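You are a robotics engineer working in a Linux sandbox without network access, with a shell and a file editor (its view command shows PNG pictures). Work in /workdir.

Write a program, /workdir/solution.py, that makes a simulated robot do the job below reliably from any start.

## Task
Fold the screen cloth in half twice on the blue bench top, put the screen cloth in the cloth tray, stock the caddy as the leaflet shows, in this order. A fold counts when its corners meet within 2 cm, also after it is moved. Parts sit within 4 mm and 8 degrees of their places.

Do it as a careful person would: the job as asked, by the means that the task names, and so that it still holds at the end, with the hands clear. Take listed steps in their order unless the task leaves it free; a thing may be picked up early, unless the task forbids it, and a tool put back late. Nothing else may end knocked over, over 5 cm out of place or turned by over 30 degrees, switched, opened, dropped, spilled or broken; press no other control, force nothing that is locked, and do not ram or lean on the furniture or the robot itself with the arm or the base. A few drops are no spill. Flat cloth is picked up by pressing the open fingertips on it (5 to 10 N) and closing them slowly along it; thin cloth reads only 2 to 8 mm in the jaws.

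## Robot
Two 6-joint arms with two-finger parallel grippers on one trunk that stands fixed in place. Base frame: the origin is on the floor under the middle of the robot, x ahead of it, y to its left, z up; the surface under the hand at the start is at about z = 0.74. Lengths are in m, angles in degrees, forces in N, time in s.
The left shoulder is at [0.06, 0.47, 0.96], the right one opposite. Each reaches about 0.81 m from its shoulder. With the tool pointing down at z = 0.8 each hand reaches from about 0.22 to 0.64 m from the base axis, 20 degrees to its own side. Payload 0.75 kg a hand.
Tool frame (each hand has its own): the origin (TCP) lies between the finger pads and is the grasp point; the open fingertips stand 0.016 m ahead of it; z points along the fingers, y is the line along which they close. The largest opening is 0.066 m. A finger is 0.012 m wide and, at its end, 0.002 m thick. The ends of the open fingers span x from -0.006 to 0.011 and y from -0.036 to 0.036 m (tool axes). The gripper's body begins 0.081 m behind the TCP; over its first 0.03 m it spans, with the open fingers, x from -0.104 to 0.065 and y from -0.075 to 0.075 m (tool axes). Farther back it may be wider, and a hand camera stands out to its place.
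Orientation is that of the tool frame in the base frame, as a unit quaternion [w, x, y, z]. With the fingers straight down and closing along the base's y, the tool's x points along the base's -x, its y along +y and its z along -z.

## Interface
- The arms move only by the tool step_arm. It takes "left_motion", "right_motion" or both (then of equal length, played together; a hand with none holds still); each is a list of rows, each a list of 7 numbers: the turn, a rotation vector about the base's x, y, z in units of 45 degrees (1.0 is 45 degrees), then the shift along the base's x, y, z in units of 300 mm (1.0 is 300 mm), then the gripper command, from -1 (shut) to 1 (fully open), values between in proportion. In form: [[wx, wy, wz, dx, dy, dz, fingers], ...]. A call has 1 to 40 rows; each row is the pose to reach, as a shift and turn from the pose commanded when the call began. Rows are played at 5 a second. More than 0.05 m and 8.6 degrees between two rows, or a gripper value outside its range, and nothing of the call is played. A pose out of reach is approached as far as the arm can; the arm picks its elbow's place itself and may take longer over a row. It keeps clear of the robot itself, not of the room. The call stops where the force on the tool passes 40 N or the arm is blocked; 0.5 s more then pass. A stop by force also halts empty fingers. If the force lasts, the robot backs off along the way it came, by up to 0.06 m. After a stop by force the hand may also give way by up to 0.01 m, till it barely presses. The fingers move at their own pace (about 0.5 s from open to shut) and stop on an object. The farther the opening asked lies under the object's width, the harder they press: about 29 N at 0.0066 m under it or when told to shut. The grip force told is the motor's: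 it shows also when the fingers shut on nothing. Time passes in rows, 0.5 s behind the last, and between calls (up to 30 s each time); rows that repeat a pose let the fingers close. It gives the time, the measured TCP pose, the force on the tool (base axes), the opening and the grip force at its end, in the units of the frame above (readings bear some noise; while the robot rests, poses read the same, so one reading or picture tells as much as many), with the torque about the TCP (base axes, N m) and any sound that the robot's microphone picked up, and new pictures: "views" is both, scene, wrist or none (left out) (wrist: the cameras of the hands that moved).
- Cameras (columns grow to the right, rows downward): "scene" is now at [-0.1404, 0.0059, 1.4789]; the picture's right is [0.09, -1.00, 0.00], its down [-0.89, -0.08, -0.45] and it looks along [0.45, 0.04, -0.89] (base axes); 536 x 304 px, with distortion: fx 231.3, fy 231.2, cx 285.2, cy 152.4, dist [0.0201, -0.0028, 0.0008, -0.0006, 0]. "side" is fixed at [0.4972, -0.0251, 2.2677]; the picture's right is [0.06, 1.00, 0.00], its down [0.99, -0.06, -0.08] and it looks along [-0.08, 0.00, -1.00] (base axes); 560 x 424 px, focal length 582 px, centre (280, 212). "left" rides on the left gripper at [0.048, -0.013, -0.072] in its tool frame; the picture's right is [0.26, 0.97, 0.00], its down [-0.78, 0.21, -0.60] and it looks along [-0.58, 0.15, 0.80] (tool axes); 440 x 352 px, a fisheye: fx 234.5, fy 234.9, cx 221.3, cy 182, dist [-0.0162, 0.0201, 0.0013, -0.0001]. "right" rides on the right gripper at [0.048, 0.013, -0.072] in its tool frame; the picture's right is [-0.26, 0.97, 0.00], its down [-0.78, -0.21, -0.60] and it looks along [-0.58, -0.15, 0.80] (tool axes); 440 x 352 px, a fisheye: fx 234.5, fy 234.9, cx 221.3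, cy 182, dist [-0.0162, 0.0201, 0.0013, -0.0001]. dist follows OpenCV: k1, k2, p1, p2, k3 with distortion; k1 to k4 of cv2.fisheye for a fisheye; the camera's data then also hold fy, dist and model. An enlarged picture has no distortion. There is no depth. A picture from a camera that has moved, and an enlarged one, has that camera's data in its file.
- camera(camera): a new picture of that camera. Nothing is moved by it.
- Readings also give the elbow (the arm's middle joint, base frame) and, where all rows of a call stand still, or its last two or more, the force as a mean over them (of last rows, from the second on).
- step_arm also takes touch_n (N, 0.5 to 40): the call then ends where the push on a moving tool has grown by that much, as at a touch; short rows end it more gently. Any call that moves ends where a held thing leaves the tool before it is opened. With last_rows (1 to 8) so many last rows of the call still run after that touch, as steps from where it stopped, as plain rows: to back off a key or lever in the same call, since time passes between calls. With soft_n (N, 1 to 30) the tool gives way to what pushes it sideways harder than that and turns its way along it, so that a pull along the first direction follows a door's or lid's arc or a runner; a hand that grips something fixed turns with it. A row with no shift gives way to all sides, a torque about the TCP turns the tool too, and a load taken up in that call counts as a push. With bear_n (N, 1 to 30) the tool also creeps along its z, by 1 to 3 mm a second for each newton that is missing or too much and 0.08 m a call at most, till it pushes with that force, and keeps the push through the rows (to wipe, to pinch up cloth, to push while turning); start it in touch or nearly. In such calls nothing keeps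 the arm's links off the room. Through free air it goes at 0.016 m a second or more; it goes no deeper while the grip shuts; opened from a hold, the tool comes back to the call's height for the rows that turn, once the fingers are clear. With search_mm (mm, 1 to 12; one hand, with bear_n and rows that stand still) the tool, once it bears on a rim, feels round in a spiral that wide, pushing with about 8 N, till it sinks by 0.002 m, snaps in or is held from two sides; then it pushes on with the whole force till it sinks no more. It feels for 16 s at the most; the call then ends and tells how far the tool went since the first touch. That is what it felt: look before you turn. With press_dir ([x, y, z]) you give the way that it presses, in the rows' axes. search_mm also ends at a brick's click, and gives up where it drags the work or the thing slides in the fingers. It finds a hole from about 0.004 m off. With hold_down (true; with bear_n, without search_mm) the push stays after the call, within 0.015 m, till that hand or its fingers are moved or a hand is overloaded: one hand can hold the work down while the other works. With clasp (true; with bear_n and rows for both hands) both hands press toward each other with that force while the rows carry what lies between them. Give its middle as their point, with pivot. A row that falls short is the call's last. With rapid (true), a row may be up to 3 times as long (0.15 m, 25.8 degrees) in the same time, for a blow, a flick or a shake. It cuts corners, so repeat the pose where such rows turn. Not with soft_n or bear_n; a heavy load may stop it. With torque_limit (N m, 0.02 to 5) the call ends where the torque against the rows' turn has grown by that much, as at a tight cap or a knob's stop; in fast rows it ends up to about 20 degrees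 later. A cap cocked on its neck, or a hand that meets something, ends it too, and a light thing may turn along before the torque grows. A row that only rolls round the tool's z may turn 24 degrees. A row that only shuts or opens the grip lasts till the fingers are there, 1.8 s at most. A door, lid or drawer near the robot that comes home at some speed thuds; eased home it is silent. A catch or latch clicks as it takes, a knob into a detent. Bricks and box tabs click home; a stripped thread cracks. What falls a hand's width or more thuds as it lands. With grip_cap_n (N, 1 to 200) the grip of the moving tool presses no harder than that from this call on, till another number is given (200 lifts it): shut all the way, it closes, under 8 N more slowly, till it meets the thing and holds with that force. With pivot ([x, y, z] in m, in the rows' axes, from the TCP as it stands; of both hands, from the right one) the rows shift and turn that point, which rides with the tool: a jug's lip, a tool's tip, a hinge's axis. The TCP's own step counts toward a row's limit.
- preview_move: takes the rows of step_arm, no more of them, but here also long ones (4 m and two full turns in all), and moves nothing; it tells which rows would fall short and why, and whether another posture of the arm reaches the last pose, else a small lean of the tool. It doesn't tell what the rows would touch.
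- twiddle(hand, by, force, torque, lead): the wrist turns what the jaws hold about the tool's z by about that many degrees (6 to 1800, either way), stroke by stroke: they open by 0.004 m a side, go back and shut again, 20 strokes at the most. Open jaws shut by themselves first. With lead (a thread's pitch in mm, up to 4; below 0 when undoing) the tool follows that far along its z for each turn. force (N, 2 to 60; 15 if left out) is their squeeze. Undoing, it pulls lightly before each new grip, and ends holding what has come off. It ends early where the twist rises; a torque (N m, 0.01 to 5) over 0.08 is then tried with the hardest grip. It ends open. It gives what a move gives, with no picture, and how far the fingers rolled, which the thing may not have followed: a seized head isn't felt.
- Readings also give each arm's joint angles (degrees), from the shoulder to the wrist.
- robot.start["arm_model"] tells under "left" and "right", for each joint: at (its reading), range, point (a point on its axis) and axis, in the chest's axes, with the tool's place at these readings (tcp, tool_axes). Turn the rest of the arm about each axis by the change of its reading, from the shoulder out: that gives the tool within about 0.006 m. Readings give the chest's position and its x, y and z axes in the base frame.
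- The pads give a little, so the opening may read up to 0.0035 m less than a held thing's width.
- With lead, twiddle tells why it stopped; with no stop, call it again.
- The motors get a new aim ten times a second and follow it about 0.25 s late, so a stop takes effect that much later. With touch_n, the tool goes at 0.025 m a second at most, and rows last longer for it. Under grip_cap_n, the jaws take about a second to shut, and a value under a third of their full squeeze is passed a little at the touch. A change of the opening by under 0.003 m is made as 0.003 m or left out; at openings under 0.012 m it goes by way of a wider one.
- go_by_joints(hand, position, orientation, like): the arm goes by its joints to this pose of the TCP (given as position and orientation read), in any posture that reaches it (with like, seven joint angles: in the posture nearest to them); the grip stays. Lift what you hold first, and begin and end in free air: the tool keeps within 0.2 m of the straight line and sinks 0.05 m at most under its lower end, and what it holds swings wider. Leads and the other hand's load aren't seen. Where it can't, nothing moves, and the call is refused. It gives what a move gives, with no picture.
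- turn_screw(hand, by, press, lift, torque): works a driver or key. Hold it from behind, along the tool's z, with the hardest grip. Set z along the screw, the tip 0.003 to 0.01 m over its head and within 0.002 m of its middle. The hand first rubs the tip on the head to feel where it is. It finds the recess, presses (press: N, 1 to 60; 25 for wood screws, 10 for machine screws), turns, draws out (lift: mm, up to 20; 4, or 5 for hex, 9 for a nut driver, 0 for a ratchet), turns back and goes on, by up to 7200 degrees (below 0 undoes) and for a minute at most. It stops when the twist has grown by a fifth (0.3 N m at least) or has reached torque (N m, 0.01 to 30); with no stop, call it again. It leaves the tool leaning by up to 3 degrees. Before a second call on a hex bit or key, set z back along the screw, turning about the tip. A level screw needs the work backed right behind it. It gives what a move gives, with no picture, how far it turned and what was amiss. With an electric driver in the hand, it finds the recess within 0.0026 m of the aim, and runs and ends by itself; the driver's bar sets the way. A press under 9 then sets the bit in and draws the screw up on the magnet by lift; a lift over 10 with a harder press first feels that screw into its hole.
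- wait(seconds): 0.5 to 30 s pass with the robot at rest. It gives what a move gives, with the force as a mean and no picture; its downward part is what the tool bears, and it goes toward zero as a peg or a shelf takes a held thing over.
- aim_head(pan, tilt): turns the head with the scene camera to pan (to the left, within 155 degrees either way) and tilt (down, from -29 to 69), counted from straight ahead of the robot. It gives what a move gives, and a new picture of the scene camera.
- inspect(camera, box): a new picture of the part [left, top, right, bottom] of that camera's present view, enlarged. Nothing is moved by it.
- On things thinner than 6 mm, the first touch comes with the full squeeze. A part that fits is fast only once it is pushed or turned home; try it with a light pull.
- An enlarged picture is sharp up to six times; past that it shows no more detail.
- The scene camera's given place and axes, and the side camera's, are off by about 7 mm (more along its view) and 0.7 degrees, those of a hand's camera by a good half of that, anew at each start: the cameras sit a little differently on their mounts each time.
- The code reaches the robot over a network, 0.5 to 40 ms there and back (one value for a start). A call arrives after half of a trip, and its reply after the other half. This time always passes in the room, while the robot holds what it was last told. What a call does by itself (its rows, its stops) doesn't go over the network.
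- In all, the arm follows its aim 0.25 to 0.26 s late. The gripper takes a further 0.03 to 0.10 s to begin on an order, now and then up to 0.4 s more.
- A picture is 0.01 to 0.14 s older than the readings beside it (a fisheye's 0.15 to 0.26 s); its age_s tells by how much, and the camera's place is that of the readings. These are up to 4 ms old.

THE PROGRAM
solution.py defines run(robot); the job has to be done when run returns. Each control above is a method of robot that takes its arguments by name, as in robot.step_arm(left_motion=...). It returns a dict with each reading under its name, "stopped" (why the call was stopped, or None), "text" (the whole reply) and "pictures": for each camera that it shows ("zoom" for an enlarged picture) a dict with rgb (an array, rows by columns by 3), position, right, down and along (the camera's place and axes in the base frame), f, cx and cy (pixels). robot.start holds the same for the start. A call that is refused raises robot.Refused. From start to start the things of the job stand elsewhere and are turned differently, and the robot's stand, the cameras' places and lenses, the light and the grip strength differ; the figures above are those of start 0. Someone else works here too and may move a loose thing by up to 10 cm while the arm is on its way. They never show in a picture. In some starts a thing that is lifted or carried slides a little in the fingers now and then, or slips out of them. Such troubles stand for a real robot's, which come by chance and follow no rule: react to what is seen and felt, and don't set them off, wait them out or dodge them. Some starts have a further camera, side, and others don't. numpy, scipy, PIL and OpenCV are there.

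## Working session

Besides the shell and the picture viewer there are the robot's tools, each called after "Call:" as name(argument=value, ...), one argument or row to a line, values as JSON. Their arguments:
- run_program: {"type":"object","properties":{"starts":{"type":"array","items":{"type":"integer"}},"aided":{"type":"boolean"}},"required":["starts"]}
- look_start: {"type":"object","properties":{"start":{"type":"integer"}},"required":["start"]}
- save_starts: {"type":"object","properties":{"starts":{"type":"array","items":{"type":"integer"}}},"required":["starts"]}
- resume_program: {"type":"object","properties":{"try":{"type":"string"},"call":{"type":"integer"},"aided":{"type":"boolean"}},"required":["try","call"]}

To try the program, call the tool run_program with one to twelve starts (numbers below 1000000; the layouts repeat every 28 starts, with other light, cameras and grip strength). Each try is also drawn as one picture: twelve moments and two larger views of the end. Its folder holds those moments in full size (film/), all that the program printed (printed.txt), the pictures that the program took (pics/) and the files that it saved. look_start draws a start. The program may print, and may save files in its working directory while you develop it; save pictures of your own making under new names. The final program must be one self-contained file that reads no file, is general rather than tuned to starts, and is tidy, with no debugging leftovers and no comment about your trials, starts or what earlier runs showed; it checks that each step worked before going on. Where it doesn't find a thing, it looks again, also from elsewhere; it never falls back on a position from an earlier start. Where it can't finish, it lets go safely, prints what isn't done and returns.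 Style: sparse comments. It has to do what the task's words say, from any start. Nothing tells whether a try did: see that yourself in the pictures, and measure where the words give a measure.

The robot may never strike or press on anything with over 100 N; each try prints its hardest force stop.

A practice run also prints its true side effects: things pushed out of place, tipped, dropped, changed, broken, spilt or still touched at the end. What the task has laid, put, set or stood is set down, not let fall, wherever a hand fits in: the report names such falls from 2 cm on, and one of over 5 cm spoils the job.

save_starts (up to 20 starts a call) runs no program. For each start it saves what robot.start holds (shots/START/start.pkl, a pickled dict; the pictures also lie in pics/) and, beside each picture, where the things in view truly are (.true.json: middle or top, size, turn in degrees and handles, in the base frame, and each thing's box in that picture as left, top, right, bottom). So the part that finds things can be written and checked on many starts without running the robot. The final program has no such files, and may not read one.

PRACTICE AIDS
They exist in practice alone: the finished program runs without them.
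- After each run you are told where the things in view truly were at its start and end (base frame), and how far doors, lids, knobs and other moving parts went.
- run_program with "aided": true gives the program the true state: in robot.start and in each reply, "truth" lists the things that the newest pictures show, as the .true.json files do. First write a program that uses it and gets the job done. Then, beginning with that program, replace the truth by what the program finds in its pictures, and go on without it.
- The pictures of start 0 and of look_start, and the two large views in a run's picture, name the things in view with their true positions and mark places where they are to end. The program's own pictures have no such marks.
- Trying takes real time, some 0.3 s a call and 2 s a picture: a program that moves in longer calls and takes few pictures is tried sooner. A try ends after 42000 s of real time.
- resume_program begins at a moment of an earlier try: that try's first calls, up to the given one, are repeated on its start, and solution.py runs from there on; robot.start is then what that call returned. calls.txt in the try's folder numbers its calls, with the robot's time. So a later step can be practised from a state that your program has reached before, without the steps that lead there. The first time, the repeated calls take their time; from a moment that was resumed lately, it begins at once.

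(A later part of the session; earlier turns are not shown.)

```bash
cd /workdir && cat src/c_room.py src/c_see.py src/d_bench.py; cat tools/ru.sh
```

```text
def block(low, high, step=0.016):
    sides = [np.linspace(a, b, int(np.ceil((b - a) / step)) + 1) for a, b in zip(low, high)]
    return np.stack(np.meshgrid(*sides), -1).reshape(-1, 3)


FINGER = np.array([[TIP, 0.006, 0.002], [-0.007, 0.013, 0.012], [-0.027, 0.020, 0.022], [-0.037, 0.024, 0.026],
                   [-0.050, 0.030, 0.028], [-0.075, 0.022, 0.028]])
BODY = {hand: np.vstack([block([-0.022, -0.077, -0.074], [0.022, 0.077, -0.074]),
                         block([-0.037, -0.077, -0.094], [0.033, 0.077, -0.094]),
                         block([0.041, y - 0.014, -0.097], [0.069, y + 0.014, -0.069], 0.028),
                         block([-0.115, -0.022, -0.14], [-0.06, 0.022, -0.097], 0.028),
                         *[at(0.037 * toward(np.arange(0, 360, 45)), z) for z in (-0.12, -0.15, -0.18)]])
        for hand, y in zip(HANDS, (-0.016, 0.016))}


def finger_points(side, gap):
    levels = np.arange(TIP, -0.076, -0.0113)
    wide, thick = (np.interp(-levels, -FINGER[:, 0], FINGER[:, k]) for k in (1, 2))
    return np.vstack([np.c_[PAD_X + x * wide, side * (gap / 2 + y * thick), levels]
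                      for x, y in ((-1, 0.2), (-1, 1), (0, 1), (1, 1), (1, 0.2))])


def hand_points(hand, gap):
    """Points on the hand's outside, in its tool frame."""
    return np.vstack([finger_points(-1, gap), finger_points(1, gap), BODY[hand]])


class Solid:
    """An upright box with rounded corners; without sides it is a cylinder."""

    def __init__(self, centre, top, sides=(0, 0), radius=0.0, angle=0.0):
        self.centre, self.top, self.angle = np.array(centre[:2], float), top, angle
        self.half, self.radius = np.array(sides) / 2, radius

    def distance(self, points):
        out = np.abs(spun(points[..., :2] - self.centre, -self.angle)) - self.half
        beside = norm(np.maximum(out, 0)) + np.minimum(out.max(-1), 0) - self.radius
        above = points[..., 2] - self.top
        return np.hypot(np.maximum(beside, 0), np.maximum(above, 0)) + np.minimum(np.maximum(beside, above), 0)


TRUNK = Solid((0, 0), 0.84, (0.36, 1.4))


def clearance(points, solids):
    return min([0.1] + [solid.distance(points).min() for solid in solids])


def swept(hand, poses, gap):
    points = hand_points(hand, gap)
    return np.vstack([points @ axes(pose).T + pose[:3] for pose in poses])


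FINGER_RIM = np.array([[0.0108, 0.0068, 0.005], [0.0082, 0.0005, TIP], [-0.0023, 0.0, TIP], [-0.0062, 0.001, 0.005]])


def find_tips(views):
    """The outer corners of the two open fingertips: tool points and their pixels."""
    view = views[-1]
    (p, R), (c, C) = view.read_tool, view.given
    light = blur(np.log(np.max([v.rgb.max(2) for v in views], axis=0) + 20), 0.7)
    shifts = np.stack(np.meshgrid(*[np.arange(-24, 24.1, 0.5)] * 2), -1).reshape(-1, 2)
    tips, pixels = [], []
    for side in (-1, 1):
        rim = (FINGER_RIM + [0, view.gap / 2, 0]) * [1, side, 1]
        rim_pixels = view.centre + view.f * view.bend((p + rim @ R.T - c) @ C)
        score = 0
        for a, b in zip(rim_pixels[:-1], rim_pixels[1:]):
            out = left_of(unit(b - a)) * -np.sign(cross2(b - a, rim_pixels.mean(0) - a))
            line = np.linspace(a, b, 10)[1:-1] + shifts[:, None]
            score = score + np.minimum(sample(light, line + 1.2 * out) - sample(light, line - 1.2 * out), 0.8).mean(1)
        if score.max() < 0.8:
            return None
        tips.append(rim[1])
        pixels.append(rim_pixels[1] + shifts[score.argmax()])
    return np.array(tips), np.array(pixels)


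def yellow(rgb):
    r, g, b = np.moveaxis(rgb, -1, 0)
    return (g - b > 0.2 * g + 12) & (g > 0.64 * r) & (g < 1.08 * r) & (r > 0.42 * np.percentile(r, 97))


def blue(rgb):
    r, g, b = np.moveaxis(rgb, -1, 0)
    return (b - r > 0.3 * b + 6) & (b > 1.1 * g) & (g > 1.1 * r)


def pale(rgb):
    return (np.ptp(rgb, axis=-1) < 0.22 * rgb.max(-1)) & (rgb.max(-1) > 0.45 * np.percentile(rgb.max(-1), 97))


def largest(mask):
    count, labels, stats, _ = cv2.connectedComponentsWithStats(mask.astype(np.uint8))
    return labels == 1 + stats[1:, cv2.CC_STAT_AREA].argmax() if count > 1 else np.zeros_like(mask, bool)


def cloth_rim(view, ground=blue):
    """Pixels where the cloth borders on what it lies on, and their outward directions."""
    rgb = blur(view.rgb, 0.8)
    contours = cv2.findContours(yellow(rgb).astype(np.uint8), cv2.RETR_EXTERNAL, cv2.CHAIN_APPROX_NONE)[0]
    if not contours:
        return np.zeros((0, 2)), np.zeros((0, 2))
    least = max(map(cv2.contourArea, contours)) / 12
    rims = [gaussian_filter1d(c[:, 0].astype(float), 1.5, axis=0, mode="wrap") for c in contours if cv2.contourArea(c) >= least]
    rim = np.vstack(rims)
    out = left_of(unit(np.vstack([np.roll(r, -3, 0) - np.roll(r, 3, 0) for r in rims])))
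    steps = np.arange(-4, 4.1, 0.25)
    across = sample(rgb[..., 0] - rgb[..., 2], rim[:, None] + out[:, None] * steps[:, None])
    inner, outer = across[:, :4].mean(1, keepdims=True), across[:, -4:].mean(1, keepdims=True)
    share = np.clip((across - outer) / np.maximum(inner - outer, 1), 0, 1).mean(1)
    good = (sample(ground(rgb).astype(np.float32), rim + 4 * out) > 0.9) & view.shows(rim, 6)
    return (rim + out * (8.25 * share - 4.125)[:, None])[good], out[good]


def rim_on_bench(view, pixels, out):
    points = view.ground(pixels, CLOTH_Z)
    along = unit(view.ground(pixels + left_of(out), CLOTH_Z) - points)
    normals = left_of(along)
    return points, normals * np.sign((normals * (view.ground(pixels + out, CLOTH_Z) - points)).sum(1))[:, None]


def match_rim(rig, view, scene):
    """Ties a hand camera to the scene camera by the cloth's rim; False if they do not agree."""
    calibration = rig.calibration
    scene_pixels, scene_out = cloth_rim(scene)
    pixels, out = cloth_rim(view)
    if min(len(pixels), len(scene_pixels)) < 60:
        return False
    known, known_normals = rim_on_bench(calibration.place(scene), scene_pixels, scene_out)
    keep = np.linspace(0, len(pixels) - 1, 60).astype(int)
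    pixels, out = pixels[keep], out[keep]
    tree = cKDTree(np.c_[known, 0.04 * known_normals])
    before = calibration.x.copy(), list(calibration.terms)
    for reach, spread in ((0.06, 0.02), (0.025, 0.008), (0.012, 0.003)):
        points, normals = rim_on_bench(calibration.place(view), pixels, out)
        distance, nearest = tree.query(np.c_[points, 0.04 * normals])
        good = distance < reach
        if good.sum() < 20:
            calibration.x, calibration.terms = before
            return False
        calibration.terms = list(before[1])
        calibration.add_shared(view, pixels[good], scene, scene_pixels[nearest[good]], CLOTH_Z, spread,
                               known_normals[nearest[good]])
        calibration.solve(2)
    calibration.place(scene)
    return True


def quad_corners(points, normals):
    """Corners, anticlockwise, of the square rim, of which one side may be hidden; None if more is."""
    if len(points) < 40:
        return None
    outs = toward(np.degrees(np.angle(np.exp(4j * np.radians(bearing(normals))).sum())) / 4 + np.array([0, 90, 180, 270]))
    sides = [points[normals @ out > 0.85] for out in outs]
    sides = [side[np.abs(side @ out - np.median(side @ out)) < 0.02] if len(side) else side for side, out in zip(sides, outs)]
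    seen = [len(side) > 8 and np.ptp(side @ left_of(out)) > 0.1 for side, out in zip(sides, outs)]
    if sum(seen) < 3:
        return None
    sides = [sides[k] if seen[k] else sides[k - 2] + outs[k] * (CLOTH_SIDE - 0.002) for k in range(4)]
    corners = []
    for pair in ((0, 1), (1, 2), (2, 3), (3, 0)):
        corner = sum(outs[k] * np.median(sides[k] @ outs[k]) for k in pair)
        for _ in range(2):
            lines = []
            for k in pair:
                far = norm(sides[k] - corner)
                near = sides[k][far <= max(0.07, far.min() + 0.06, np.sort(far)[5])].astype(np.float32)
                dx, dy, x, y = cv2.fitLine(near, cv2.DIST_L1, 0, 1e-4, 1e-3)[:, 0]
                lines.append(([-dy, dx], dx * y - dy * x))
            corner = np.linalg.lstsq(*map(np.array, zip(*lines)), rcond=None)[0]
        corners.append(corner)
    return np.array(corners, float)


PARK = {"left": np.array([0.35, 0.52, 1.04, 0, 0, 0]), "right": np.array([0.32, -0.6, 1.04, 0, 0, 0])}
LOOKOUTS = np.array([[0.27, -0.3, 1.0, 0, -5, 0], [0.33, -0.52, 1.0, 60, 0, 0], [0.36, -0.1, 1.0, -70, 0, 0]])
RIGHT_SIDE = np.array([[0.17, -0.66], [0.74, 0.14]])
LEFT_SIDE = np.array([[0.17, 0.05], [0.72, 0.74]])
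TRAY_SIDE, TRAY_TOP = 0.22, BENCH + 0.025


class Frame:
    """Plane axes: u at an angle from the base's x, v to its left."""

    def __init__(self, origin, angle):
        self.origin, self.angle = np.array(origin[:2], float), angle
        self.u = toward(angle)
        self.v = left_of(self.u)

    def xy(self, s, t=0.0):
        return self.origin + np.multiply.outer(s, self.u) + np.multiply.outer(t, self.v)

    def local(self, xy):
        return spun(np.asarray(xy)[..., :2] - self.origin, -self.angle)


def between(a, b, share):
    return Frame(a.origin + (b.origin - a.origin) * share, a.angle + (b.angle - a.angle) * share)


def area(low, high, z=BENCH):
    return block([*low, z], [*high, z], 9)


def around(xy, half):
    return area(xy - half, xy + half)


def go(rig, paths, gaps=None, **options):
    if not rig.move(paths, gaps, **options):
        raise Failed("an arm was held up on its way")


def park(rig, *hands):
    paths = {}
    for hand in hands:
        pose = rig.pose(hand)
        paths[hand] = [raised(pose, max(0, BENCH + 0.18 - pose[2])), PARK[hand]]
    go(rig, paths, pace=0.04)


def find_tray(view, step=0.002):
    pale = sum(likeness(view, shade) for shade in ("white", "grey")) + yellow(view.rgb)
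    plan, xy = plan_view(pale.astype(np.float32), view, *LEFT_SIDE, TRAY_TOP - 0.008, step)
    for outline in cv2.findContours(grown(grown(plan > 0.3, 2), -2).astype(np.uint8), cv2.RETR_EXTERNAL, cv2.CHAIN_APPROX_SIMPLE)[0]:
        middle, sides, angle = cv2.minAreaRect(outline)
        if (np.abs(np.array(sides) * step - TRAY_SIDE - 0.012) < 0.022).all() and cv2.contourArea(outline) > 0.88 * np.prod(sides):
            return Frame(LEFT_SIDE[0] + np.array(middle[::-1]) * step, (45 - angle) % 90 - 45)
    return None


def find_edge(view):
    """From which x on the bench top is seen."""
    plan, xy = plan_view(likeness(view, "bench"), view, (0.17, LEFT_SIDE[0, 1]), (0.4, 0.55), BENCH, 0.002)
    return xy[((plan > 0.2).mean(1) > 0.3).argmax(), 0, 0]


class Bench:
    """Where the things were last seen."""

    def __init__(self, rig):
        self.rig, self.parts, self.caddy, self.tray, self.edge = rig, {}, None, None, None

    def solids(self, but=()):
        caddy = Solid(self.caddy[:2], CADDY_TOP, (0.24, 0.125), angle=self.caddy[2])
        tray = Solid(self.tray.origin, TRAY_TOP, (TRAY_SIDE, TRAY_SIDE), angle=self.tray.angle)
        return [TRUNK, caddy, tray] + [solid for part, xy in self.parts.items() if part not in but for solid in part.solids(xy)]

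    def hole(self, part):
        return self.caddy[:2] + spun(part.hole, self.caddy[2])

    def see_tray(self):
        for pan in (0, 25):
            self.rig.aim_head(pan, 50)
            view = self.rig.zoom(area(*LEFT_SIDE))
            self.tray, self.edge = find_tray(view), find_edge(view)
            note("tray", self, view)
            if self.tray is not None:
                return self.rig.aim_head(0, 50)
        raise Failed("the cloth tray is not to be seen")

    def see_parts(self):
        self.rig.aim_head(0, 50)
        views = [self.rig.zoom(area(*RIGHT_SIDE, BENCH + 0.04))]
        for pose in LOOKOUTS:
            go(self.rig, {"right": pose}, rest=2, pace=0.04)
            views.append(self.rig.wrist("right"))
            self.caddy, sure = find_caddy(views, *RIGHT_SIDE)
            found = {part: find_standing(part, views, *RIGHT_SIDE) for part in PARTS}
            self.parts = {part: xy for part, (xy, evidence) in found.items() if evidence > 0.4}
            note("parts", self, sure, found, views)
            if sure > 0.15 and len(self.parts) == len(PARTS):
                return
        raise Failed("the caddy or one of its parts is not to be seen")


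def see_cloth(rig):
    """An enlarged picture of the cloth."""
    for pan in (0, 20, -20):
        rig.aim_head(pan, 50)
        whole = rig.scene()
        plan, xy = plan_view(yellow(whole.rgb).astype(np.float32), whole, (0.17, -0.4), (0.8, 0.5), BENCH, 0.005)
        points = xy[largest(plan > 0.5)]
        if len(points) > 400:
            return rig.zoom(area(points.min(0) - 0.04, points.max(0) + 0.04))
    raise Failed("the screen cloth is not to be seen")


def corners_in(rig, view):
    """The spread cloth's corners: far left, near left, near right, far right."""
    corners = quad_corners(*rim_on_bench(rig.calibration.place(view), *cloth_rim(view)))
    if corners is None:
        raise Failed("the screen cloth does not lie spread out")
    return corners


def has_moved(rig, before, now):
    """Whether the cloth's rim, as far as it is seen now, has left its place."""
    (known, known_normals), (points, normals) = (rim_on_bench(rig.calibration.place(view), *cloth_rim(view)) for view in (before, now))
    return len(points) > 40 and np.mean(cKDTree(np.c_[known, 0.02 * known_normals]).query(np.c_[points, 0.02 * normals])[0] > 0.008) > 0.3


def calibrate(rig, hand, side):
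    """Ties a hand to the scene camera by looking at the cloth from four sides."""
    arm = rig.arms[hand]
    for _ in range(3):
        scene, views = see_cloth(rig), []
        middle = corners_in(rig, scene).mean(0)
        for back, aside, z, twist, tilt, roll in ((0.01, 0.19, 0.92, -10, 0, 0), (0.12, 0.16, 0.99, -25, 10, 8),
                                                  (0.13, 0.1, 0.91, 30, 0, -8), (0.19, -0.04, 0.96, -15, 12, 0)):
            out = np.array([max(0.27, middle[0] - back), middle[1] + side * aside]) - arm.shoulder[:2]
            xy = arm.shoulder[:2] + unit(out) * min(norm(out), 0.55)
            go(rig, {hand: np.r_[xy, z, bearing(middle - xy) + side * twist, tilt, side * roll]}, rest=2, pace=0.04)
            views.append(rig.wrist(hand))
        park(rig, hand)
        tips = find_tips(views)
        if tips is not None and not has_moved(rig, scene, rig.zoom(around(middle, 0.25))):
            rig.calibration.add_tips(views[-1], *tips)
            if sum(match_rim(rig, view, scene) for view in views) >= 3:
                return
    raise Failed(f"the {hand} hand's camera does not agree with the head's")
#!/bin/sh
for d in /workdir/runs/$1_*; do echo ${d##*start}; grep -E "^($2) " $d/log.txt | sed "s/'//g; s/  */ /g; s/, / /g; s/: /=/g; s/np.float64//g; s/\.\([] ]\)/\1/g" | cut -c1-${3:-170}; done
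```

```bash
cd /workdir && cat src/c_things.py src/e_parts.py
```

```text
# Log red over green, log blue over green, log brightness over the bench's; then their spreads.
SHADES = {"bench": (-0.43, 0.34, -0.1, 0.11, 0.1, 0.45), "black": (0.0, 0.03, -0.9, 0.08, 0.08, 0.33),
          "grey": (-0.04, 0.06, -0.35, 0.08, 0.08, 0.45), "white": (-0.02, 0.0, 0.25, 0.08, 0.07, 0.42),
          "teal": (-1.05, 0.05, -0.2, 0.3, 0.1, 0.6), "green": (-0.76, -0.42, -0.4, 0.2, 0.2, 0.6),
          "orange": (0.6, -0.85, 0.1, 0.13, 0.25, 0.6), "pink": (0.38, 0.18, 0.1, 0.13, 0.09, 0.55),
          "purple": (0.32, 0.7, -0.2, 0.17, 0.17, 0.6), "red": (0.95, 0.1, -0.1, 0.25, 0.14, 0.6)}
CADDY_TOP = BENCH + 0.0288
RING = 0.0045


def unhidden(view):
    """The pixels that neither the robot's plate nor the fingers cover."""
    grid = np.stack(np.meshgrid(*[np.arange(4, n + 4, 8) for n in view.size]), -1)
    behind = view.ground(grid, TRUNK.top)[..., 0] if view.p[2] > TRUNK.top else np.ones(grid.shape[:2])
    mask = (cv2.resize(behind, None, fx=8, fy=8)[:view.size[1], :view.size[0]] > TRUNK.half[0] + 0.005).astype(np.uint8)
    if view.owner != "scene":
        p, R = view.tool
        for side in (-1, 1):
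            points = finger_points(side, view.gap)
            for level in np.arange(TIP, -0.04, -0.0113):
                pixels = view.pixel(p + points[np.abs(points[:, 2] - level + 0.006) < 0.008] @ R.T)
                cv2.fillConvexPoly(mask, cv2.convexHull(np.clip(pixels, -4000, 4000).astype(np.int32)), 0)
    return grown(mask, -2).astype(np.float32)


def likeness(view, shade):
    """How well each pixel shows a shade, from 0 to 1; "any" tells which pixels count."""
    if not view.likeness:
        r, g, b = np.moveaxis(np.log(blur(view.rgb, 0.6) + 12), -1, 0)
        seen = np.stack([r - g, b - g, np.maximum(np.maximum(r, g), b)], -1)
        bench = (np.abs(seen[..., :2] - SHADES["bench"][:2]) < 0.13).all(-1)
        seen[..., 2] -= np.median(seen[bench, 2]) if bench.mean() > 0.03 else np.log(135)
        view.likeness["any"] = unhidden(view)
        for name, s in SHADES.items():
            far = (((seen - s[:3]) / s[3:]) ** 2).sum(-1)
            view.likeness[name] = np.exp(-far ** 1.5 / 6).astype(np.float32) * view.likeness["any"]
    return view.likeness[shade]


def facing(eye, axis):
    """Axes of a round thing: toward the eye, sideways, along it."""
    side = unit(np.cross(axis, eye))
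    return np.stack([np.cross(side, axis), side, np.broadcast_to(axis, side.shape)], -2)


class Part:
    """A round thing: its hole in the caddy, where it is held, and its outline as height, radius, shade; all in mm."""

    def __init__(self, name, hole, hold, *outline):
        self.name, self.hole, self.hold, self.shade = name, np.array(hole) / 1000, hold / 1000, outline[0][2]
        self.levels, self.radii = np.array([point[:2] for point in outline]).T / 1000
        self.shades = [point[2] for point in outline]
        self.height, self.radius = self.levels[-1], self.radii[0]
        self.ring = self.radius + 0.0015 + RING / 2
        self.bands = []
        for k in range(1, len(outline)):
            if k == 1 or self.shades[k] != self.shades[k - 1]:
                self.bands.append((self.shades[k], []))
            (r0, r1), (z0, z1) = self.radii[k - 1:k + 1], self.levels[k - 1:k + 1]
            count = int(np.hypot(r1 - r0, z1 - z0) / 0.014) + 1
            for share in (np.arange(count) + 0.5) / count:
                r, z = r0 + (r1 - r0) * share, z0 + (z1 - z0) * share
                for c, s in toward(np.array([-52, 0, 52] + [130, -130] * int(r1 == 0))):
                    self.bands[-1][1].append((r * c, r * s, z, (z1 - z0) * c * r / count, (r0 - r1) * r / count))
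        for side in (-1, 1):
            self.bands.append(("bench", [(0, side * (self.radius + 0.005), z, 1e-4, 5e-5) for z in np.linspace(0.1, 0.9, 4) * self.height]))
        self.bands.append(("bench", [(self.radius + 0.006, 0, 0, 1e-4, 1e-4), (-max(self.radii[-2], 0.01) - 0.006, 0, self.height, 1e-4, 1e-4)]))

    def width(self, z):
        return 2 * np.interp(z, self.levels, self.radii)

    def evidence(self, views, feet, axis=UP):
        """How well the pictures bear out that the part is there, from 0 to 1; every band has to fit."""
        eyes = [unit(view.p - feet - axis * self.height / 2) for view in views]
        frames = [facing(eye, axis) for eye in eyes]
        total = weights = 0
        for shade, marks in self.bands:
            marks, fit, seen, area = np.array(marks), 0, 0, 1e-9
            for view, eye, frame in zip(views, eyes, frames):
                pixels = view.pixel(feet[..., None, :] + marks[:, :3] @ frame)
                shown = np.maximum((frame[..., ::2, :] * eye[..., None, :]).sum(-1) @ marks[:, 3:].T, 0)
                fit = fit + (sample(likeness(view, shade), pixels) * shown).sum(-1)
                seen = seen + (sample(likeness(view, "any"), pixels) * shown).sum(-1)
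                area = area + shown.sum(-1)
            least = 0.25 if shade == "bench" else 0.04
            total = total + np.sqrt(area) * np.log(least + (1 - least) * (fit + 0.02 * area) / (seen + 0.1 * area))
            weights = weights + np.sqrt(area)
        return np.exp(total / weights)

    def edges(self, eye, foot, axis):
        """The visible edges: points from the foot, ways out of the shade and along the edge, and the shades."""
        frame = facing(eye - foot, axis)
        ahead, _, above = frame @ (eye - foot)
        found = []
        for k in range(1, len(self.levels)):
            (r0, r1), (z0, z1), shade = self.radii[k - 1:k + 1], self.levels[k - 1:k + 1], self.shades[k]
            if z1 - z0 > 0.005:
                for z in np.arange(z0 + 0.002, z1, 0.004):
                    r = self.width(z) / 2
                    c = (r + (r1 - r0) / (z1 - z0) * (above - z)) / ahead
                    for s in np.array([-1, 1]) * np.sqrt(1 - c * c) if abs(c) < 0.8 else ():
                        found.append((shade, [r * c, r * s, z], [c, s, 0], [(r1 - r0) * c, (r1 - r0) * s, z1 - z0]))
            if k == 1 or shade != self.shades[k - 1]:
                for c, s in toward(np.linspace(-60, 60, 21 if k == 1 else 9)):
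                    if c * ahead > r0 + 0.004:
                        found.append((shade, [r0 * c, r0 * s, z0], [0, 0, -1] if z1 > z0 else [c, s, 0], [-s, c, 0]))
            if r1 == 0 and r0 > 0.005:
                found += [(shade, [r0 * c, r0 * s, z0], [c, s, 0], [-s, c, 0]) for c, s in toward(np.linspace(100, 260, 13))]
        shades, *vectors = map(np.array, zip(*found))
        return *(v @ frame for v in vectors), shades

    def solids(self, xy):
        """The standing part as a stack of cylinders."""
        steps = [k for k in range(len(self.levels) - 1) if self.radii[k] > self.radii[k + 1:].max() + 0.0015]
        return [Solid(xy, BENCH + (self.levels[k] + self.levels[k + 1]) / 2, radius=self.radii[k:].max()) for k in steps]


# In the leaflet's order.
PARTS = [
    Part("screen spray", (-28.9, 31), 66, (0, 16, "teal"), (43, 16, "teal"), (66, 16, "white"), (78.5, 16, "teal"),
         (81.5, 11, "teal"), (93, 11, "white"), (93, 7, "white"), (108, 7, "white"), (108, 0, "white")),
    Part("solvent bottle", (-88.2, 31), 58, (0, 19, "white"), (38.5, 19, "white"), (61, 19, "black"), (69, 19, "white"),
         (80, 10, "white"), (92.5, 10, "black"), (92.5, 5, "black"), (106, 2, "black"), (106, 0, "black")),
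    Part("air blower", (86.65, 31), 46, (0, 22, "orange"), (44, 22, "orange"), (55, 19.2, "orange"), (64, 13, "orange"),
         (69, 7.5, "orange"), (108, 2, "black"), (108, 0, "black")),
    Part("finger cot tube", (25.4, 31), 58, (0, 14.5, "grey"), (32, 14.5, "grey"), (54.6, 14.5, "white"), (60, 14.5, "grey"),
         (70, 15, "black"), (70, 0, "black")),
    Part("sticker tub", (86.65, -34.5), 50, (0, 17.5, "pink"), (49.4, 17.5, "pink"), (58, 18, "white"), (58, 0, "white")),
    Part("inspection torch", (25.4, -34.5), 78, (0, 11.5, "purple"), (64.5, 11.5, "purple"), (72, 14, "purple"), (84, 14, "black"),
         (84, 11, "black"), (84, 0, "white")),
    Part("lens brush", (-28.9, -34.5), 47, (0, 10.5, "red"), (49.6, 10.5, "red"), (52, 7.5, "red"), (62, 6.5, "any"),
         (80, 9, "black"), (80, 0, "black")),
    Part("swab tube", (-88.2, -34.5), 72, (0, 13, "green"), (41, 13, "green"), (64, 13, "white"), (74, 13, "green"),
         (86, 13.5, "white"), (86, 0, "white"))]


def climb(score, start, steps, rounds=3):
    """The best place near a start, by grids that get finer."""
    grid = np.stack(np.meshgrid(*[np.arange(-2, 3)] * len(steps)), -1).reshape(-1, len(steps))
    for k in range(rounds):
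        places = start + grid * steps / 2 ** k
        scores = score(places)
        start = places[scores.argmax()]
    return start, scores.max()


def find_standing(part, views, low, high, taken=()):
    """The likeliest place of a standing part between two corners, and how sure that is."""
    def score(xy):
        return part.evidence(views, at(xy, BENCH)) * np.all([norm(xy - other) > 0.022 for other in taken], axis=0)
    places = block([*low, 0], [*high, 0], 0.005)[:, :2]
    best = places[np.argsort(-score(places))[:5]]
    return max((climb(score, xy, [0.003] * 2) for xy in best), key=lambda found: found[1])


def fit_edges(view, place, freedoms, outs, alongs, shades, reaches):
    """Moves a model, place(change), till its edges lie on the picture's; a change of 1 is a likely one."""
    change, tones = np.zeros(freedoms), np.log(blur(view.rgb, 0.8) + 30)
    for reach in reaches:
        points = place(change)
        pixels, scale = view.pixel(points), view.f[0] / norm(points - view.p).mean()
        normals = left_of(unit(view.pixel(points + 0.001 * unit(alongs)) - pixels))
        normals *= np.sign((normals * (view.pixel(points + 0.001 * outs) - pixels)).sum(1))[:, None]
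        steps, half = np.arange(-reach * scale - 0.5, reach * scale + 0.6, 0.25), max(1.5, 0.0008 * scale)
        line = pixels[:, None] + normals[:, None] * steps[:, None]

        def drop(image, by):
            return sample(image, line - by * normals[:, None]) - sample(image, line + by * normals[:, None])
        fits = sum(drop(likeness(view, shade), half) * (shades == shade)[:, None] for shade in set(shades))
        response = np.sqrt(np.maximum(fits, 0)) * norm(drop(tones, 0.7)) * (sample(likeness(view, "any"), line + half * normals[:, None]) > 0.9)
        best = response.argmax(1)
        good = (fits[np.arange(len(best)), best] > 0.15) & (response.max(1) > 0.03) & (best > 0) & (best < len(steps) - 1)
        found, noise = line[np.arange(len(best)), best], max(0.4, 0.15 * reach * scale)

        def miss(x):
            d = ((view.pixel(place(x)) - found) * normals).sum(1)[good] / noise
            return np.r_[0.5 * np.sign(d) * np.sqrt(np.log1p(d * d)), x]
        change = least_squares(miss, change, method="lm").x
    return change, good & (np.abs(((view.pixel(place(change)) - found) * normals).sum(1)) < 2 * noise)


def fit_part(part, view, foot, axis, ways, turns, reaches, above=-1.0):
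    """The part's foot and axis by its edges, and the share of them found; it may shift along ways and turn about its hold."""
    edges = part.edges(view.p, foot, axis)
    points, outs, alongs, shades = (column[edges[0] @ axis > above] for column in edges)
    ways, turns, hold = np.reshape(ways, (-1, 3)), np.reshape(turns, (-1, 3)), axis * part.hold

    def place(change, points=points):
        return foot + hold + change[:len(ways)] @ ways + (points - hold) @ turn(change[len(ways):] @ turns).T
    change, found = fit_edges(view, place, len(ways) + len(turns), outs, alongs, shades, reaches)
    foot, top = place(change, np.array([[0, 0, 0], axis]))
    return foot, top - foot, found.mean()


def fit_caddy(view, caddy, reaches):
    """The middles of the holes by the edges of their rings, and the share of each ring found."""
    holes = at(caddy[:2] + spun([part.hole for part in PARTS], caddy[2]), CADDY_TOP)
    ways, middle = at(toward(np.arange(0, 360, 15)), 0), holes.mean(0)
    rows = [(hole + way * (part.ring + side * RING / 2), side * way, np.cross(UP, way), part.shade)
            for hole, part in zip(holes, PARTS) for way in ways for side in (-1, 1)]
    points, outs, alongs, shades = map(np.array, zip(*rows))

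    def place(change, points=points):
        return middle + change[:3] * [0.006, 0.006, 0.003] + (points - middle) @ turn(change[3:] * np.radians([0.8, 0.8, 3])).T
    change, found = fit_edges(view, place, 6, outs, alongs, shades, reaches)
    return place(change, holes), found.reshape(len(PARTS), -1).mean(1)


def plan_view(image, view, low, high, z, step):
    """A picture redrawn on a level, rows along x and columns along y."""
    xy = np.stack(np.meshgrid(*[np.arange(a, b, step) for a, b in zip(low, high)], indexing="ij"), -1)
    return sample(image, view.pixel(at(xy, z))), xy


def find_caddy(views, low, high, step=0.002):
    """The caddy's middle and angle by its coloured rings, and how sure that is."""
    offsets = np.arange(-17, 18) * step
    distance, rings = np.hypot(*np.meshgrid(offsets, offsets)), []
    for part in PARTS:
        plans, xy = zip(*[plan_view(likeness(view, part.shade), view, low, high, CADDY_TOP, step) for view in views])
        on, off = np.abs(distance - part.ring) < 0.002, np.abs(np.abs(distance - part.ring) - 0.006) < 0.002
        rings.append(blur(np.maximum(cv2.filter2D(np.mean(plans, axis=0), -1, on / on.sum() - off / off.sum()), 0), 0.8))

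    def score(places):
        return np.mean([sample(ring, ((places[:, :2] + spun(part.hole, places[:, 2]) - low) / step)[:, ::-1])
                        for part, ring in zip(PARTS, rings)], axis=0)
    angles = np.arange(0, 360, 1.5)
    places = np.vstack([np.c_[xy[0].reshape(-1, 2)[ring.argmax()] - spun(part.hole, angles), angles] for part, ring in zip(PARTS, rings)])
    return climb(score, places[score(places).argmax()], [0.002, 0.002, 1.0], 4)


HOLE_FLOOR = BENCH + 0.005
TRAVEL = BENCH + 0.148
GRIP = 20
TILTS, HEADINGS = np.meshgrid(np.arange(-15, 46, 5.0), np.arange(-160, 161, 10.0), indexing="ij")


def holding(part, foot, heading, tilt):
    return np.r_[foot + UP * part.hold - axes([0, 0, 0, heading, tilt, 0])[:, 0] * PAD_X, heading, tilt, 0]


def postures(arm, part, foot, play, solids):
    """The merit of each tilt and heading for holding a standing part: its clearance, less tolls."""
    angles = np.c_[arm.outward(foot) + HEADINGS.ravel(), -TILTS.ravel()]
    R = Rotation.from_euler("ZY", angles, degrees=True).as_matrix() * [-1, 1, -1]
    tcp = foot + UP * part.hold - R[..., 0] * PAD_X
    points = tcp[:, None] + hand_points("right", part.width(part.hold - 0.008) + play) @ R.transpose(0, 2, 1)
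    room = np.full(len(R), 0.012)
    for solid in solids + [Solid((0, 0), BENCH, (9, 9)), Solid(arm.shoulder, 1.1, radius=0.1)]:
        if solid.distance(at(foot, BENCH)) < 0.16:
            room = np.minimum(room, solid.distance(points).min(1))
    wrist = tcp - R[..., 2] * arm.hand_length - arm.shoulder
    far = np.maximum(norm(wrist), norm(wrist + UP * 0.11)) - (Arm.REACH - 0.004)
    near = 0.17 - norm(wrist[:, :2])
    droop = np.arctan2(wrist[:, 2], norm(wrist[:, :2])) - np.arccos(np.minimum(norm(wrist) / 0.605, 1))
    straight = (at(unit(wrist[:, :2]) * np.cos(droop)[:, None], np.sin(droop)) * R[..., 2]).sum(1) - 0.93
    toll = 2 * np.maximum(0, np.max([far, near, 0.3 * straight], axis=0)).reshape(TILTS.shape)
    return room.reshape(TILTS.shape) - toll - 3e-6 * TILTS ** 2 - 1.2e-7 * HEADINGS ** 2


def plan_move(arm, part, start, goal, solids):
    """Poses for taking a part at one foot point and leaving it at another, and the worse of their merits."""
    merits = postures(arm, part, start, 0.018, solids), postures(arm, part, goal, 0.008, solids)
    best = [merit.max(1) for merit in merits]
    row = (np.minimum(*best) + 0.3 * sum(best)).argmax()
    poses = [holding(part, foot, arm.outward(foot) + HEADINGS[row, merit[row].argmax()], TILTS[row, 0])
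             for foot, merit in zip((start, goal), merits)]
    return *poses, np.minimum(*best)[row]


def tool_of(rig):
    pose = rig.pose("right")
    return pose[:3], axes(pose)


def travel(rig, goal, height, gap=None):
    """Leads the right hand straight up to a height, and along it till it is over a pose."""
    here = rig.pose("right")
    return rig.move({"right": [raised(pose, max(0, height - pose[2])) for pose in (here, goal)]},
                    None if gap is None else {"right": gap}, rest=2)


def see_standing(rig, part, near, reach):
    """The foot of a standing part as the hand camera sees it near a place; None if it is not there."""
    view = rig.wrist("right")
    xy, sure = find_standing(part, [view], near[:2] - reach, near[:2] + reach)
    foot, _, share = fit_part(part, view, at(xy, BENCH), UP, np.diag([0.004, 0.004, 0.002]), [], (0.005, 0.0025, 0.0015))
    note("stand", part.name, (foot - near) * 1000, sure, share)
    return foot if sure > 0.4 else None


def pick(rig, part, foot, pose):
    """Takes a standing part; gives its foot and axis in the tool's frame, or None."""
    travel(rig, pose, TRAVEL, part.width(part.hold - 0.008) + 0.018)
    foot = see_standing(rig, part, foot, 0.03)
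    if foot is None:
        return None
    goal = holding(part, at(foot, BENCH), *pose[3:5])
    rig.move({"right": [raised(goal, TRAVEL - goal[2] - 0.008), goal]}, pace=0.014)
    for _ in range(2):
        foot, _, share = fit_part(part, rig.wrist("right"), foot, UP, np.diag([0.003, 0.003, 0.002]), [], (0.005, 0.0025, 0.0015))
        goal = holding(part, foot, *pose[3:5])
        note("down", (goal - rig.pose("right")) * [1000, 1000, 1000, 1, 1, 1], share)
        if norm(goal[:3] - rig.pose("right")[:3]) < 0.002:
            break
        rig.move({"right": goal}, pace=0.004)
        break
    p, R = tool_of(rig)
    rig.grip({"right": 0.0}, rows=3, rest=2, grip_cap_n=GRIP)
    note("gap", rig.gap("right") * 1000, rig.reading["right_grip_force"])
    return (foot - p) @ R * [1, 0, 1], R[2] * [1, 0, 1]


def see_held(part, view, held, above=-1.0):
    """The held part's foot and axis in the tool's frame, and the share of its edges found."""
    p, R = view.tool
    foot, axis, share = fit_part(part, view, p + R @ held[0], R @ unit(held[1]), R.T * [[0.002], [0.001], [0.0015]],
                                 R.T[:2] * np.radians([[1.0], [2.0]]), (0.004, 0.002, 0.0012), above)
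    return ((foot - p) @ R, axis @ R), share


def upright_at(held, foot, like):
    """The pose, near another, in which the held part stands upright on a point."""
    R = axes(like)
    lean = np.cross(R @ held[1], UP)
    R = turn(lean * np.clip(2 - np.radians(3) / (norm(lean) + 1e-9), 0, 1)) @ R
    return pose_of(foot - R @ held[0], R)


def insert(rig, part, held, caddy, pose):
    index = PARTS.index(part)
    travel(rig, pose, BENCH + 0.125 + part.hold)
    view = rig.wrist("right")
    before = held
    held, share = see_held(part, view, held)
    note("held", (held[0] - before[0]) * 1000, np.degrees(view.tool[1] @ held[1])[:2], share, see_held(part, view, held, 0.02)[1])
    holes, shares = fit_caddy(view, caddy, (0.008, 0.004, 0.002, 0.0015))
    for attempt in range(3):
        for height in (0.010, 0.007, 0.006):
            angle, shift = rigid_fit(np.array([other.hole for other in PARTS]), holes[:, :2])
            caddy = np.r_[shift, angle]
            goal = upright_at(held, holes[index] + UP * height, pose)
            rig.move({"right": [raised(goal, max(0, rig.pose("right")[2] - goal[2] - 0.02)), goal][height < 0.010:]}, pace=0.015)
            view = rig.wrist("right")
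            holes, shares = fit_caddy(view, caddy, (0.004, 0.002, 0.0015))
            now, share = see_held(part, view, held, 0.02)
            off = view.tool[0] + view.tool[1] @ held[0] - holes[index]
            note("over", off * 1000, (now[0] - held[0]) * 1000, share, true_off(rig, part))
            if norm(off[:2]) < 0.001:
                break
        goal = upright_at(held, holes[index] - UP * 0.006, pose)
        rig.move({"right": goal}, pace=0.004)
        lag = rig.pose("right")[:3] - goal[:3]
        now, share = see_held(part, rig.wrist("right"), held, 0.02)
        note("in", lag * 1000, rig.reading["right_force"], (now[0] - held[0]) * 1000, share, true_off(rig, part))
        if lag[2] < 0.0025 and norm(now[0] - held[0]) < 0.003:
            break
        rig.move({"right": raised(goal, 0.05)}, pace=0.01)
        view = rig.wrist("right")
        held, share = see_held(part, view, now)
        holes, shares = fit_caddy(view, caddy, (0.004, 0.002, 0.0015))
    goal = raised(goal, -0.0165)
    rig.move({"right": goal}, pace=0.006)
    note("seat", (rig.pose("right") - goal)[:3] * 1000, rig.reading["right_force"])
    rig.grip({"right": part.width(part.hold - 0.008) + 0.008}, rows=2, rest=1, grip_cap_n=200)
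    rig.move({"right": raised(rig.pose("right"), TRAVEL - rig.pose("right")[2])}, pace=0.015)
    return caddy


def set_aside(rig, bench, part, needed):
    """Stands a part on a free spot, clear of some points."""
    arm, solids, start = rig.arms["right"], bench.solids([part]), at(bench.parts[part], BENCH)
    spots = block([max(bench.edge + 0.04, 0.27), -0.56, BENCH], [0.62, 0.0, BENCH], 0.015)
    room = np.min([cKDTree(needed[needed[:, 2] < BENCH + part.height + 0.02, :2]).query(spots[:, :2])[0] - 0.01]
                  + [solid.distance(spots) for solid in solids] + [np.full(len(spots), 0.07)], axis=0)
    spots = spots[np.argsort(0.03 * norm(spots - start) - room)[:5]]
    spot, (take, leave, _) = max(((spot, plan_move(arm, part, start, spot, solids)) for spot in spots), key=lambda plan: plan[1][2])
    held = pick(rig, part, start, take)
    if held is None:
        return bench.see_parts()
    travel(rig, leave, BENCH + 0.125 + part.hold)
    held, _ = see_held(part, rig.wrist("right"), held)
    goal = upright_at(held, spot, leave)
    rig.move({"right": [raised(goal, 0.03), raised(goal, 0.006)]}, pace=0.015)
    rig.press({"right": goal}, 3)
    rig.grip({"right": part.width(part.hold - 0.008) + 0.012}, rows=3, rest=1, grip_cap_n=200)
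    rig.move({"right": raised(rig.pose("right"), TRAVEL - rig.pose("right")[2])}, pace=0.015)
    bench.parts[part] = spot[:2]
```

Call:
run_program(
  starts=[57,58,59],
  aided=true,
)

```text
start 57: the program ran to its end; ended at 184 s after 110 calls; force stops 0; side effects: none; picture: runs/048_start57/film.png
truly, at the start (base frame, m): screen cloth middle [0.454, 0.068, 0.741], its own corners [[0.282, 0.191, 0.741], [0.33, -0.103, 0.741], [0.624, -0.05, 0.742], [0.576, 0.234, 0.741]], 100% lying open; blue bench top top [0.585, 0.025, 0.74], turned -90.0 degrees; cloth tray inside top [0.435, 0.36, 0.744], turned -90.0 degrees; cleaning caddy middle [0.59, -0.249, 0.754], turned -90.0 degrees; solvent bottle middle [0.393, -0.485, 0.793], turned -72.0 degrees; screen spray middle [0.276, -0.143, 0.794], turned -8.0 degrees; finger cot tube middle [0.443, -0.179, 0.775], turned 6.0 degrees; air blower middle [0.414, -0.249, 0.794], turned -133.0 degrees; swab tube middle [0.472, -0.348, 0.783], turned 159.0 degrees; lens brush middle [0.32, -0.318, 0.78], turned 58.0 degrees; inspection torch middle [0.305, -0.407, 0.782], turned 4.0 degrees; sticker tub middle [0.323, -0.252, 0.769], turned -159.0 degrees; leaflet middle [0.777, -0.223, 0.873], turned -90.0 degrees
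truly, at the end (base frame, m): screen cloth middle [0.432, 0.317, 0.757], its own corners [[0.365, 0.371, 0.745], [0.366, 0.435, 0.751], [0.365, 0.428, 0.754], [0.472, 0.249, 0.741]], 33% lying open; blue bench top top [0.585, 0.025, 0.74], turned -90.0 degrees; cloth tray inside top [0.435, 0.36, 0.744], turned -90.0 degrees; cleaning caddy middle [0.59, -0.249, 0.754], turned -90.0 degrees; solvent bottle middle [0.393, -0.485, 0.793], turned -72.0 degrees; screen spray middle [0.276, -0.143, 0.794], turned -8.0 degrees; finger cot tube middle [0.443, -0.179, 0.775], turned 6.0 degrees; air blower middle [0.414, -0.249, 0.794], turned -133.0 degrees; swab tube middle [0.472, -0.348, 0.783], turned 159.0 degrees; lens brush middle [0.32, -0.318, 0.78], turned 58.0 degrees; inspection torch middle [0.305, -0.407, 0.782], turned 4.0 degrees; sticker tub middle [0.323, -0.252, 0.769], turned -159.0 degrees; cloth tray middle [0.435, 0.36, 0.752], turned -90.0 degrees; red lead middle [0.392, -0.915, 0.742]

start 58: the program ran to its end; ended at 180 s after 108 calls; force stops 0; side effects: none; picture: runs/048_start58/film.png
truly, at the start (base frame, m): screen cloth middle [0.481, -0.008, 0.741], its own corners [[0.313, 0.12, 0.741], [0.352, -0.175, 0.741], [0.647, -0.131, 0.742], [0.608, 0.155, 0.741]], 100% lying open; blue bench top top [0.585, -0.025, 0.74], turned -90.0 degrees; cloth tray inside top [0.435, 0.31, 0.744], turned -90.0 degrees; cleaning caddy middle [0.577, -0.279, 0.754], turned -90.0 degrees; solvent bottle middle [0.414, -0.362, 0.793], turned -158.0 degrees; screen spray middle [0.302, -0.279, 0.794], turned 130.0 degrees; finger cot tube middle [0.563, -0.492, 0.775], turned -1.0 degrees; air blower middle [0.291,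 -0.413, 0.794], turned 99.0 degrees; swab tube middle [0.467, -0.485, 0.783], turned -121.0 degrees; lens brush middle [0.429, -0.276, 0.78], turned -69.0 degrees; inspection torch middle [0.362, -0.579, 0.782], turned 43.0 degrees; sticker tub middle [0.374, -0.206, 0.769], turned -63.0 degrees; cloth tray middle [0.435, 0.31, 0.752], turned -90.0 degrees
truly, at the end (base frame, m): screen cloth middle [0.435, 0.3, 0.752], its own corners [[0.361, 0.357, 0.745], [0.362, 0.369, 0.751], [0.362, 0.364, 0.761], [0.375, 0.362, 0.745]], 24% lying open; blue bench top top [0.585, -0.025, 0.74], turned -90.0 degrees; cloth tray inside top [0.435, 0.31, 0.744], turned -90.0 degrees; cleaning caddy middle [0.577, -0.279, 0.754], turned -90.0 degrees; solvent bottle middle [0.414, -0.362, 0.793], turned -158.0 degrees; screen spray middle [0.302, -0.279, 0.794], turned 130.0 degrees; finger cot tube middle [0.563, -0.492, 0.775], turned -1.0 degrees; air blower middle [0.291, -0.413, 0.794], turned 99.0 degrees; swab tube middle [0.467, -0.485, 0.783], turned -121.0 degrees; lens brush middle [0.429, -0.276, 0.78], turned -69.0 degrees; inspection torch middle [0.362, -0.579, 0.782], turned 43.0 degrees; sticker tub middle [0.374, -0.206, 0.769], turned -63.0 degrees; cloth tray middle [0.435, 0.31, 0.752], turned -90.0 degrees

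start 59: the program ran to its end; ended at 191 s after 123 calls; force stops 0; side effects: none; picture: runs/048_start59/film.png
truly, at the start (base frame, m): screen cloth middle [0.457, 0.018, 0.741], its own corners [[0.303, 0.163, 0.741], [0.311, -0.135, 0.741], [0.61, -0.122, 0.742], [0.6, 0.167, 0.741]], 100% lying open; blue bench top top [0.585, -0.025, 0.74], turned -90.0 degrees; cloth tray inside top [0.435, 0.31, 0.744], turned -90.0 degrees; cleaning caddy middle [0.546, -0.325, 0.754], turned -91.0 degrees; solvent bottle middle [0.39, -0.497, 0.793], turned -140.0 degrees; screen spray middle [0.364, -0.224, 0.794], turned -172.0 degrees; finger cot tube middle [0.261, -0.328, 0.775], turned -76.0 degrees; air blower middle [0.297, -0.207, 0.794], turned 120.0 degrees; swab tube middle [0.43, -0.283, 0.783], turned -7.0 degrees; lens brush middle [0.446, -0.42, 0.78], turned -14.0 degrees; inspection torch middle [0.323, -0.293, 0.782], turned -31.0 degrees; sticker tub middle [0.348, -0.408, 0.769], turned 25.0 degrees; cloth tray middle [0.435, 0.31, 0.752], turned -90.0 degrees
truly, at the end (base frame, m): screen cloth middle [0.472, 0.078, 0.744], its own corners [[0.539, 0.149, 0.742], [0.553, 0.138, 0.743], [0.544, 0.136, 0.759], [0.539, 0.143, 0.741]], 26% lying open; blue bench top top [0.585, -0.025, 0.74], turned -90.0 degrees; cloth tray inside top [0.431, 0.321, 0.744], turned -92.0 degrees; cleaning caddy middle [0.546, -0.325, 0.754], turned -91.0 degrees; solvent bottle middle [0.39, -0.497, 0.793], turned -140.0 degrees; screen spray middle [0.364, -0.224, 0.794], turned -172.0 degrees; finger cot tube middle [0.261, -0.328, 0.775], turned -76.0 degrees; air blower middle [0.297, -0.207, 0.794], turned 120.0 degrees;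 swab tube middle [0.43, -0.283, 0.783], turned -7.0 degrees; lens brush middle [0.446, -0.42, 0.78], turned -14.0 degrees; inspection torch middle [0.323, -0.293, 0.782], turned -31.0 degrees; sticker tub middle [0.348, -0.408, 0.769], turned 25.0 degrees; cloth tray middle [0.431, 0.321, 0.752], turned -92.0 degrees
```

```bash
cd /workdir && tools/ru.sh 048 'C|N|FAILED|STOP|SHORT' 200
```

```text
57
N tray #27 [-0 0] 0.23600000000000007
N parts #30 caddy 0.16 [1 0] 0.77/1 0.75/3 0.67/3 0.80/2 0.86/2 0.69/2 0.81/3 0.73/1
N plan #33 [430 118.2] 12.2 19.4 []
N pinch #48 [0.0026 0.0026] [ 1.3 -0.1 0.1 0.2 0.3 0.3] [ 1.7 2 0.5 -0 0.5 -0.3]
N laid #52 [0.0022 0.0022]
C f1 #56 (5 2 2) (3 3 2) c3,c2 (149 67) (-148 67) [-147.8 70.4] [155 69.9] [nan 3.1]
N near #59 [-148.7 67.4]
N land #65 [37.7 5.4] None 3.5 2.7
C take #67 (2 4 2) (-1 3 8) c3,c2 (89 66) (-167 62) 4.4 68.7
C far #70 (2 4 2) (-2 2 8) c3,c2 (88 67) (-9 65) [98.3 69.9] [92.4 68.8]
C f2 #77 (2 5 2) (7 -4 17) (2 -6 20) max 21 top 22 c3 (87 68 0) 
C tap #83 (2 5 2) (12 -4 11) (6 -5 15) max 17 top 22 c3 (87 68 0) 
N variant 0
N land #91 [-60 6.7] None 2.2 -3.0
N hold #93 [27.1 17.5] 10.7
C down #94 (123 107 4) (166 94 44) (127 94 68) max 196 top 69 c3 (-111 -38 0) 8.1
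C tray #98 (122 107 4) (186 104 11) (179 105 14) max 213 top 59 c3 (-111 -38 0) [76.1 69.3]
C tap #107 (122 107 4) (186 106 10) (179 107 13) max 214 top 59 c3 (-111 -38 0) 
58
N tray #27 [0 1] 0.23600000000000007
N parts #30 caddy 0.18 [ 2 -0] 0.79/2 0.81/2 0.69/5 0.78/2 0.79/1 0.71/6 0.77/1 0.78/2
N plan #33 [407 89.1] -3.2 19.0 []
N pinch #47 [0.0025 0.0025] [ 0.2 -2.9 1 -0.2 0.6 0.3] [ 2.8 -0.4 0.5 -0 0.3 -0.4]
N laid #51 [0.0025 0.0025]
C f1 #55 (5 6 1) (4 4 2) c3,c2 (148 64) (-150 62) [-148.8 68.2] [154.7 72.4] [ nan -0.9]
N near #58 [-148.5 67.6]
N land #63 [39.7 1.5] None 4.6 3.2
C take #65 (1 6 0) (-7 -2 9) c3,c2 (132 65) (-125 65) 5.0 26.9
C far #68 (-0 6 0) (-7 -1 9) c3,c2 (132 65) (34 70) [139.8 72.4] [134.8 71.2]
C f2 #75 (-0 7 1) (3 -2 17) (-6 -4 21) max 24 top 22 c3 (132 65 0) 
C tap #82 (-0 7 1) (8 -1 9) (-3 -3 15) max 17 top 22 c3 (132 65 0) 
N variant 1
N land #90 [-58.6 4.9] None 3.0 -3.0
N hold #92 [20.1 47.6] 10.4
C down #93 (-9 23 8) (-8 21 31) (-19 19 54) max 60 top 61 c3 (33 49 4) 5.0
C tray #97 (-5 14 0) (5 12 12) (1 12 22) max 25 top 27 c3 (52 61 4) [64.9 71.5]
C tap #105 (-5 14 0) (7 13 6) (2 13 16) max 21 top 27 c3 (52 61 4) 
59
N tray #27 [-1 0] 0.23800000000000007
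N parts #30 caddy 0.20 [ 2 -1] 0.73/1 0.80/3 0.63/3 0.79/1 0.87/2 0.72/0 0.72/3 0.66/0
N plan #33 [407 81.2] -3.2 18.8 []
STOP call 49 stopped in row 5 (right hand)=the held thing left the tool; the commanded pose is now the measured one
N pinch #54 [0.0024 0.0024] [ 1 -0 2.6 -0.2 0.4 0.3] [ 2.6 3.4 0.5 0.2 0.4 -0.3]
N laid #58 [0.0024 0.0022]
C f1 #62 (6 3 2) (5 3 2) c3,c2 (146 65) (-151 65) [-151 69.5] [153.5 70.1] [nan 4]
N near #65 [-151.7 68.9]
N land #72 [39.9 1.9] None 5.5 2.8
C take #74 (-1 6 1) (4 -1 30) c3,c2 (128 65) (-128 66) 2.9 26.9
C far #77 (-0 6 1) (5 -2 29) c3,c2 (127 65) (31 69) [138.6 70.1] [129.6 69.1]
C f2 #84 (-0 6 1) (14 -5 1) (3 -6 19) max 22 top 20 c3 (127 65 0) 
C tap #90 (-0 6 1) (14 -5 1) (3 -6 18) max 21 top 20 c3 (127 65 0) 
N variant 2
N land #97 [-43.4 4.9] 44.4 4.9 -3.1
N land #104 [11.6 2.4] None 6.5 -1.5
N hold #106 [105 50] 0.0
C down #108 (6 0 1) (-5 -14 2) (-7 -5 18) max 22 top 19 c3 (-167 -106 0) 0.0
C tray #112 (6 0 1) (-5 -14 2) (-7 -5 18) max 22 top 19 c3 (-167 -106 0) None
C tap #120 (6 0 1) (-5 -14 2) (-7 -5 18) max 22 top 19 c3 (-167 -106 0) 
```

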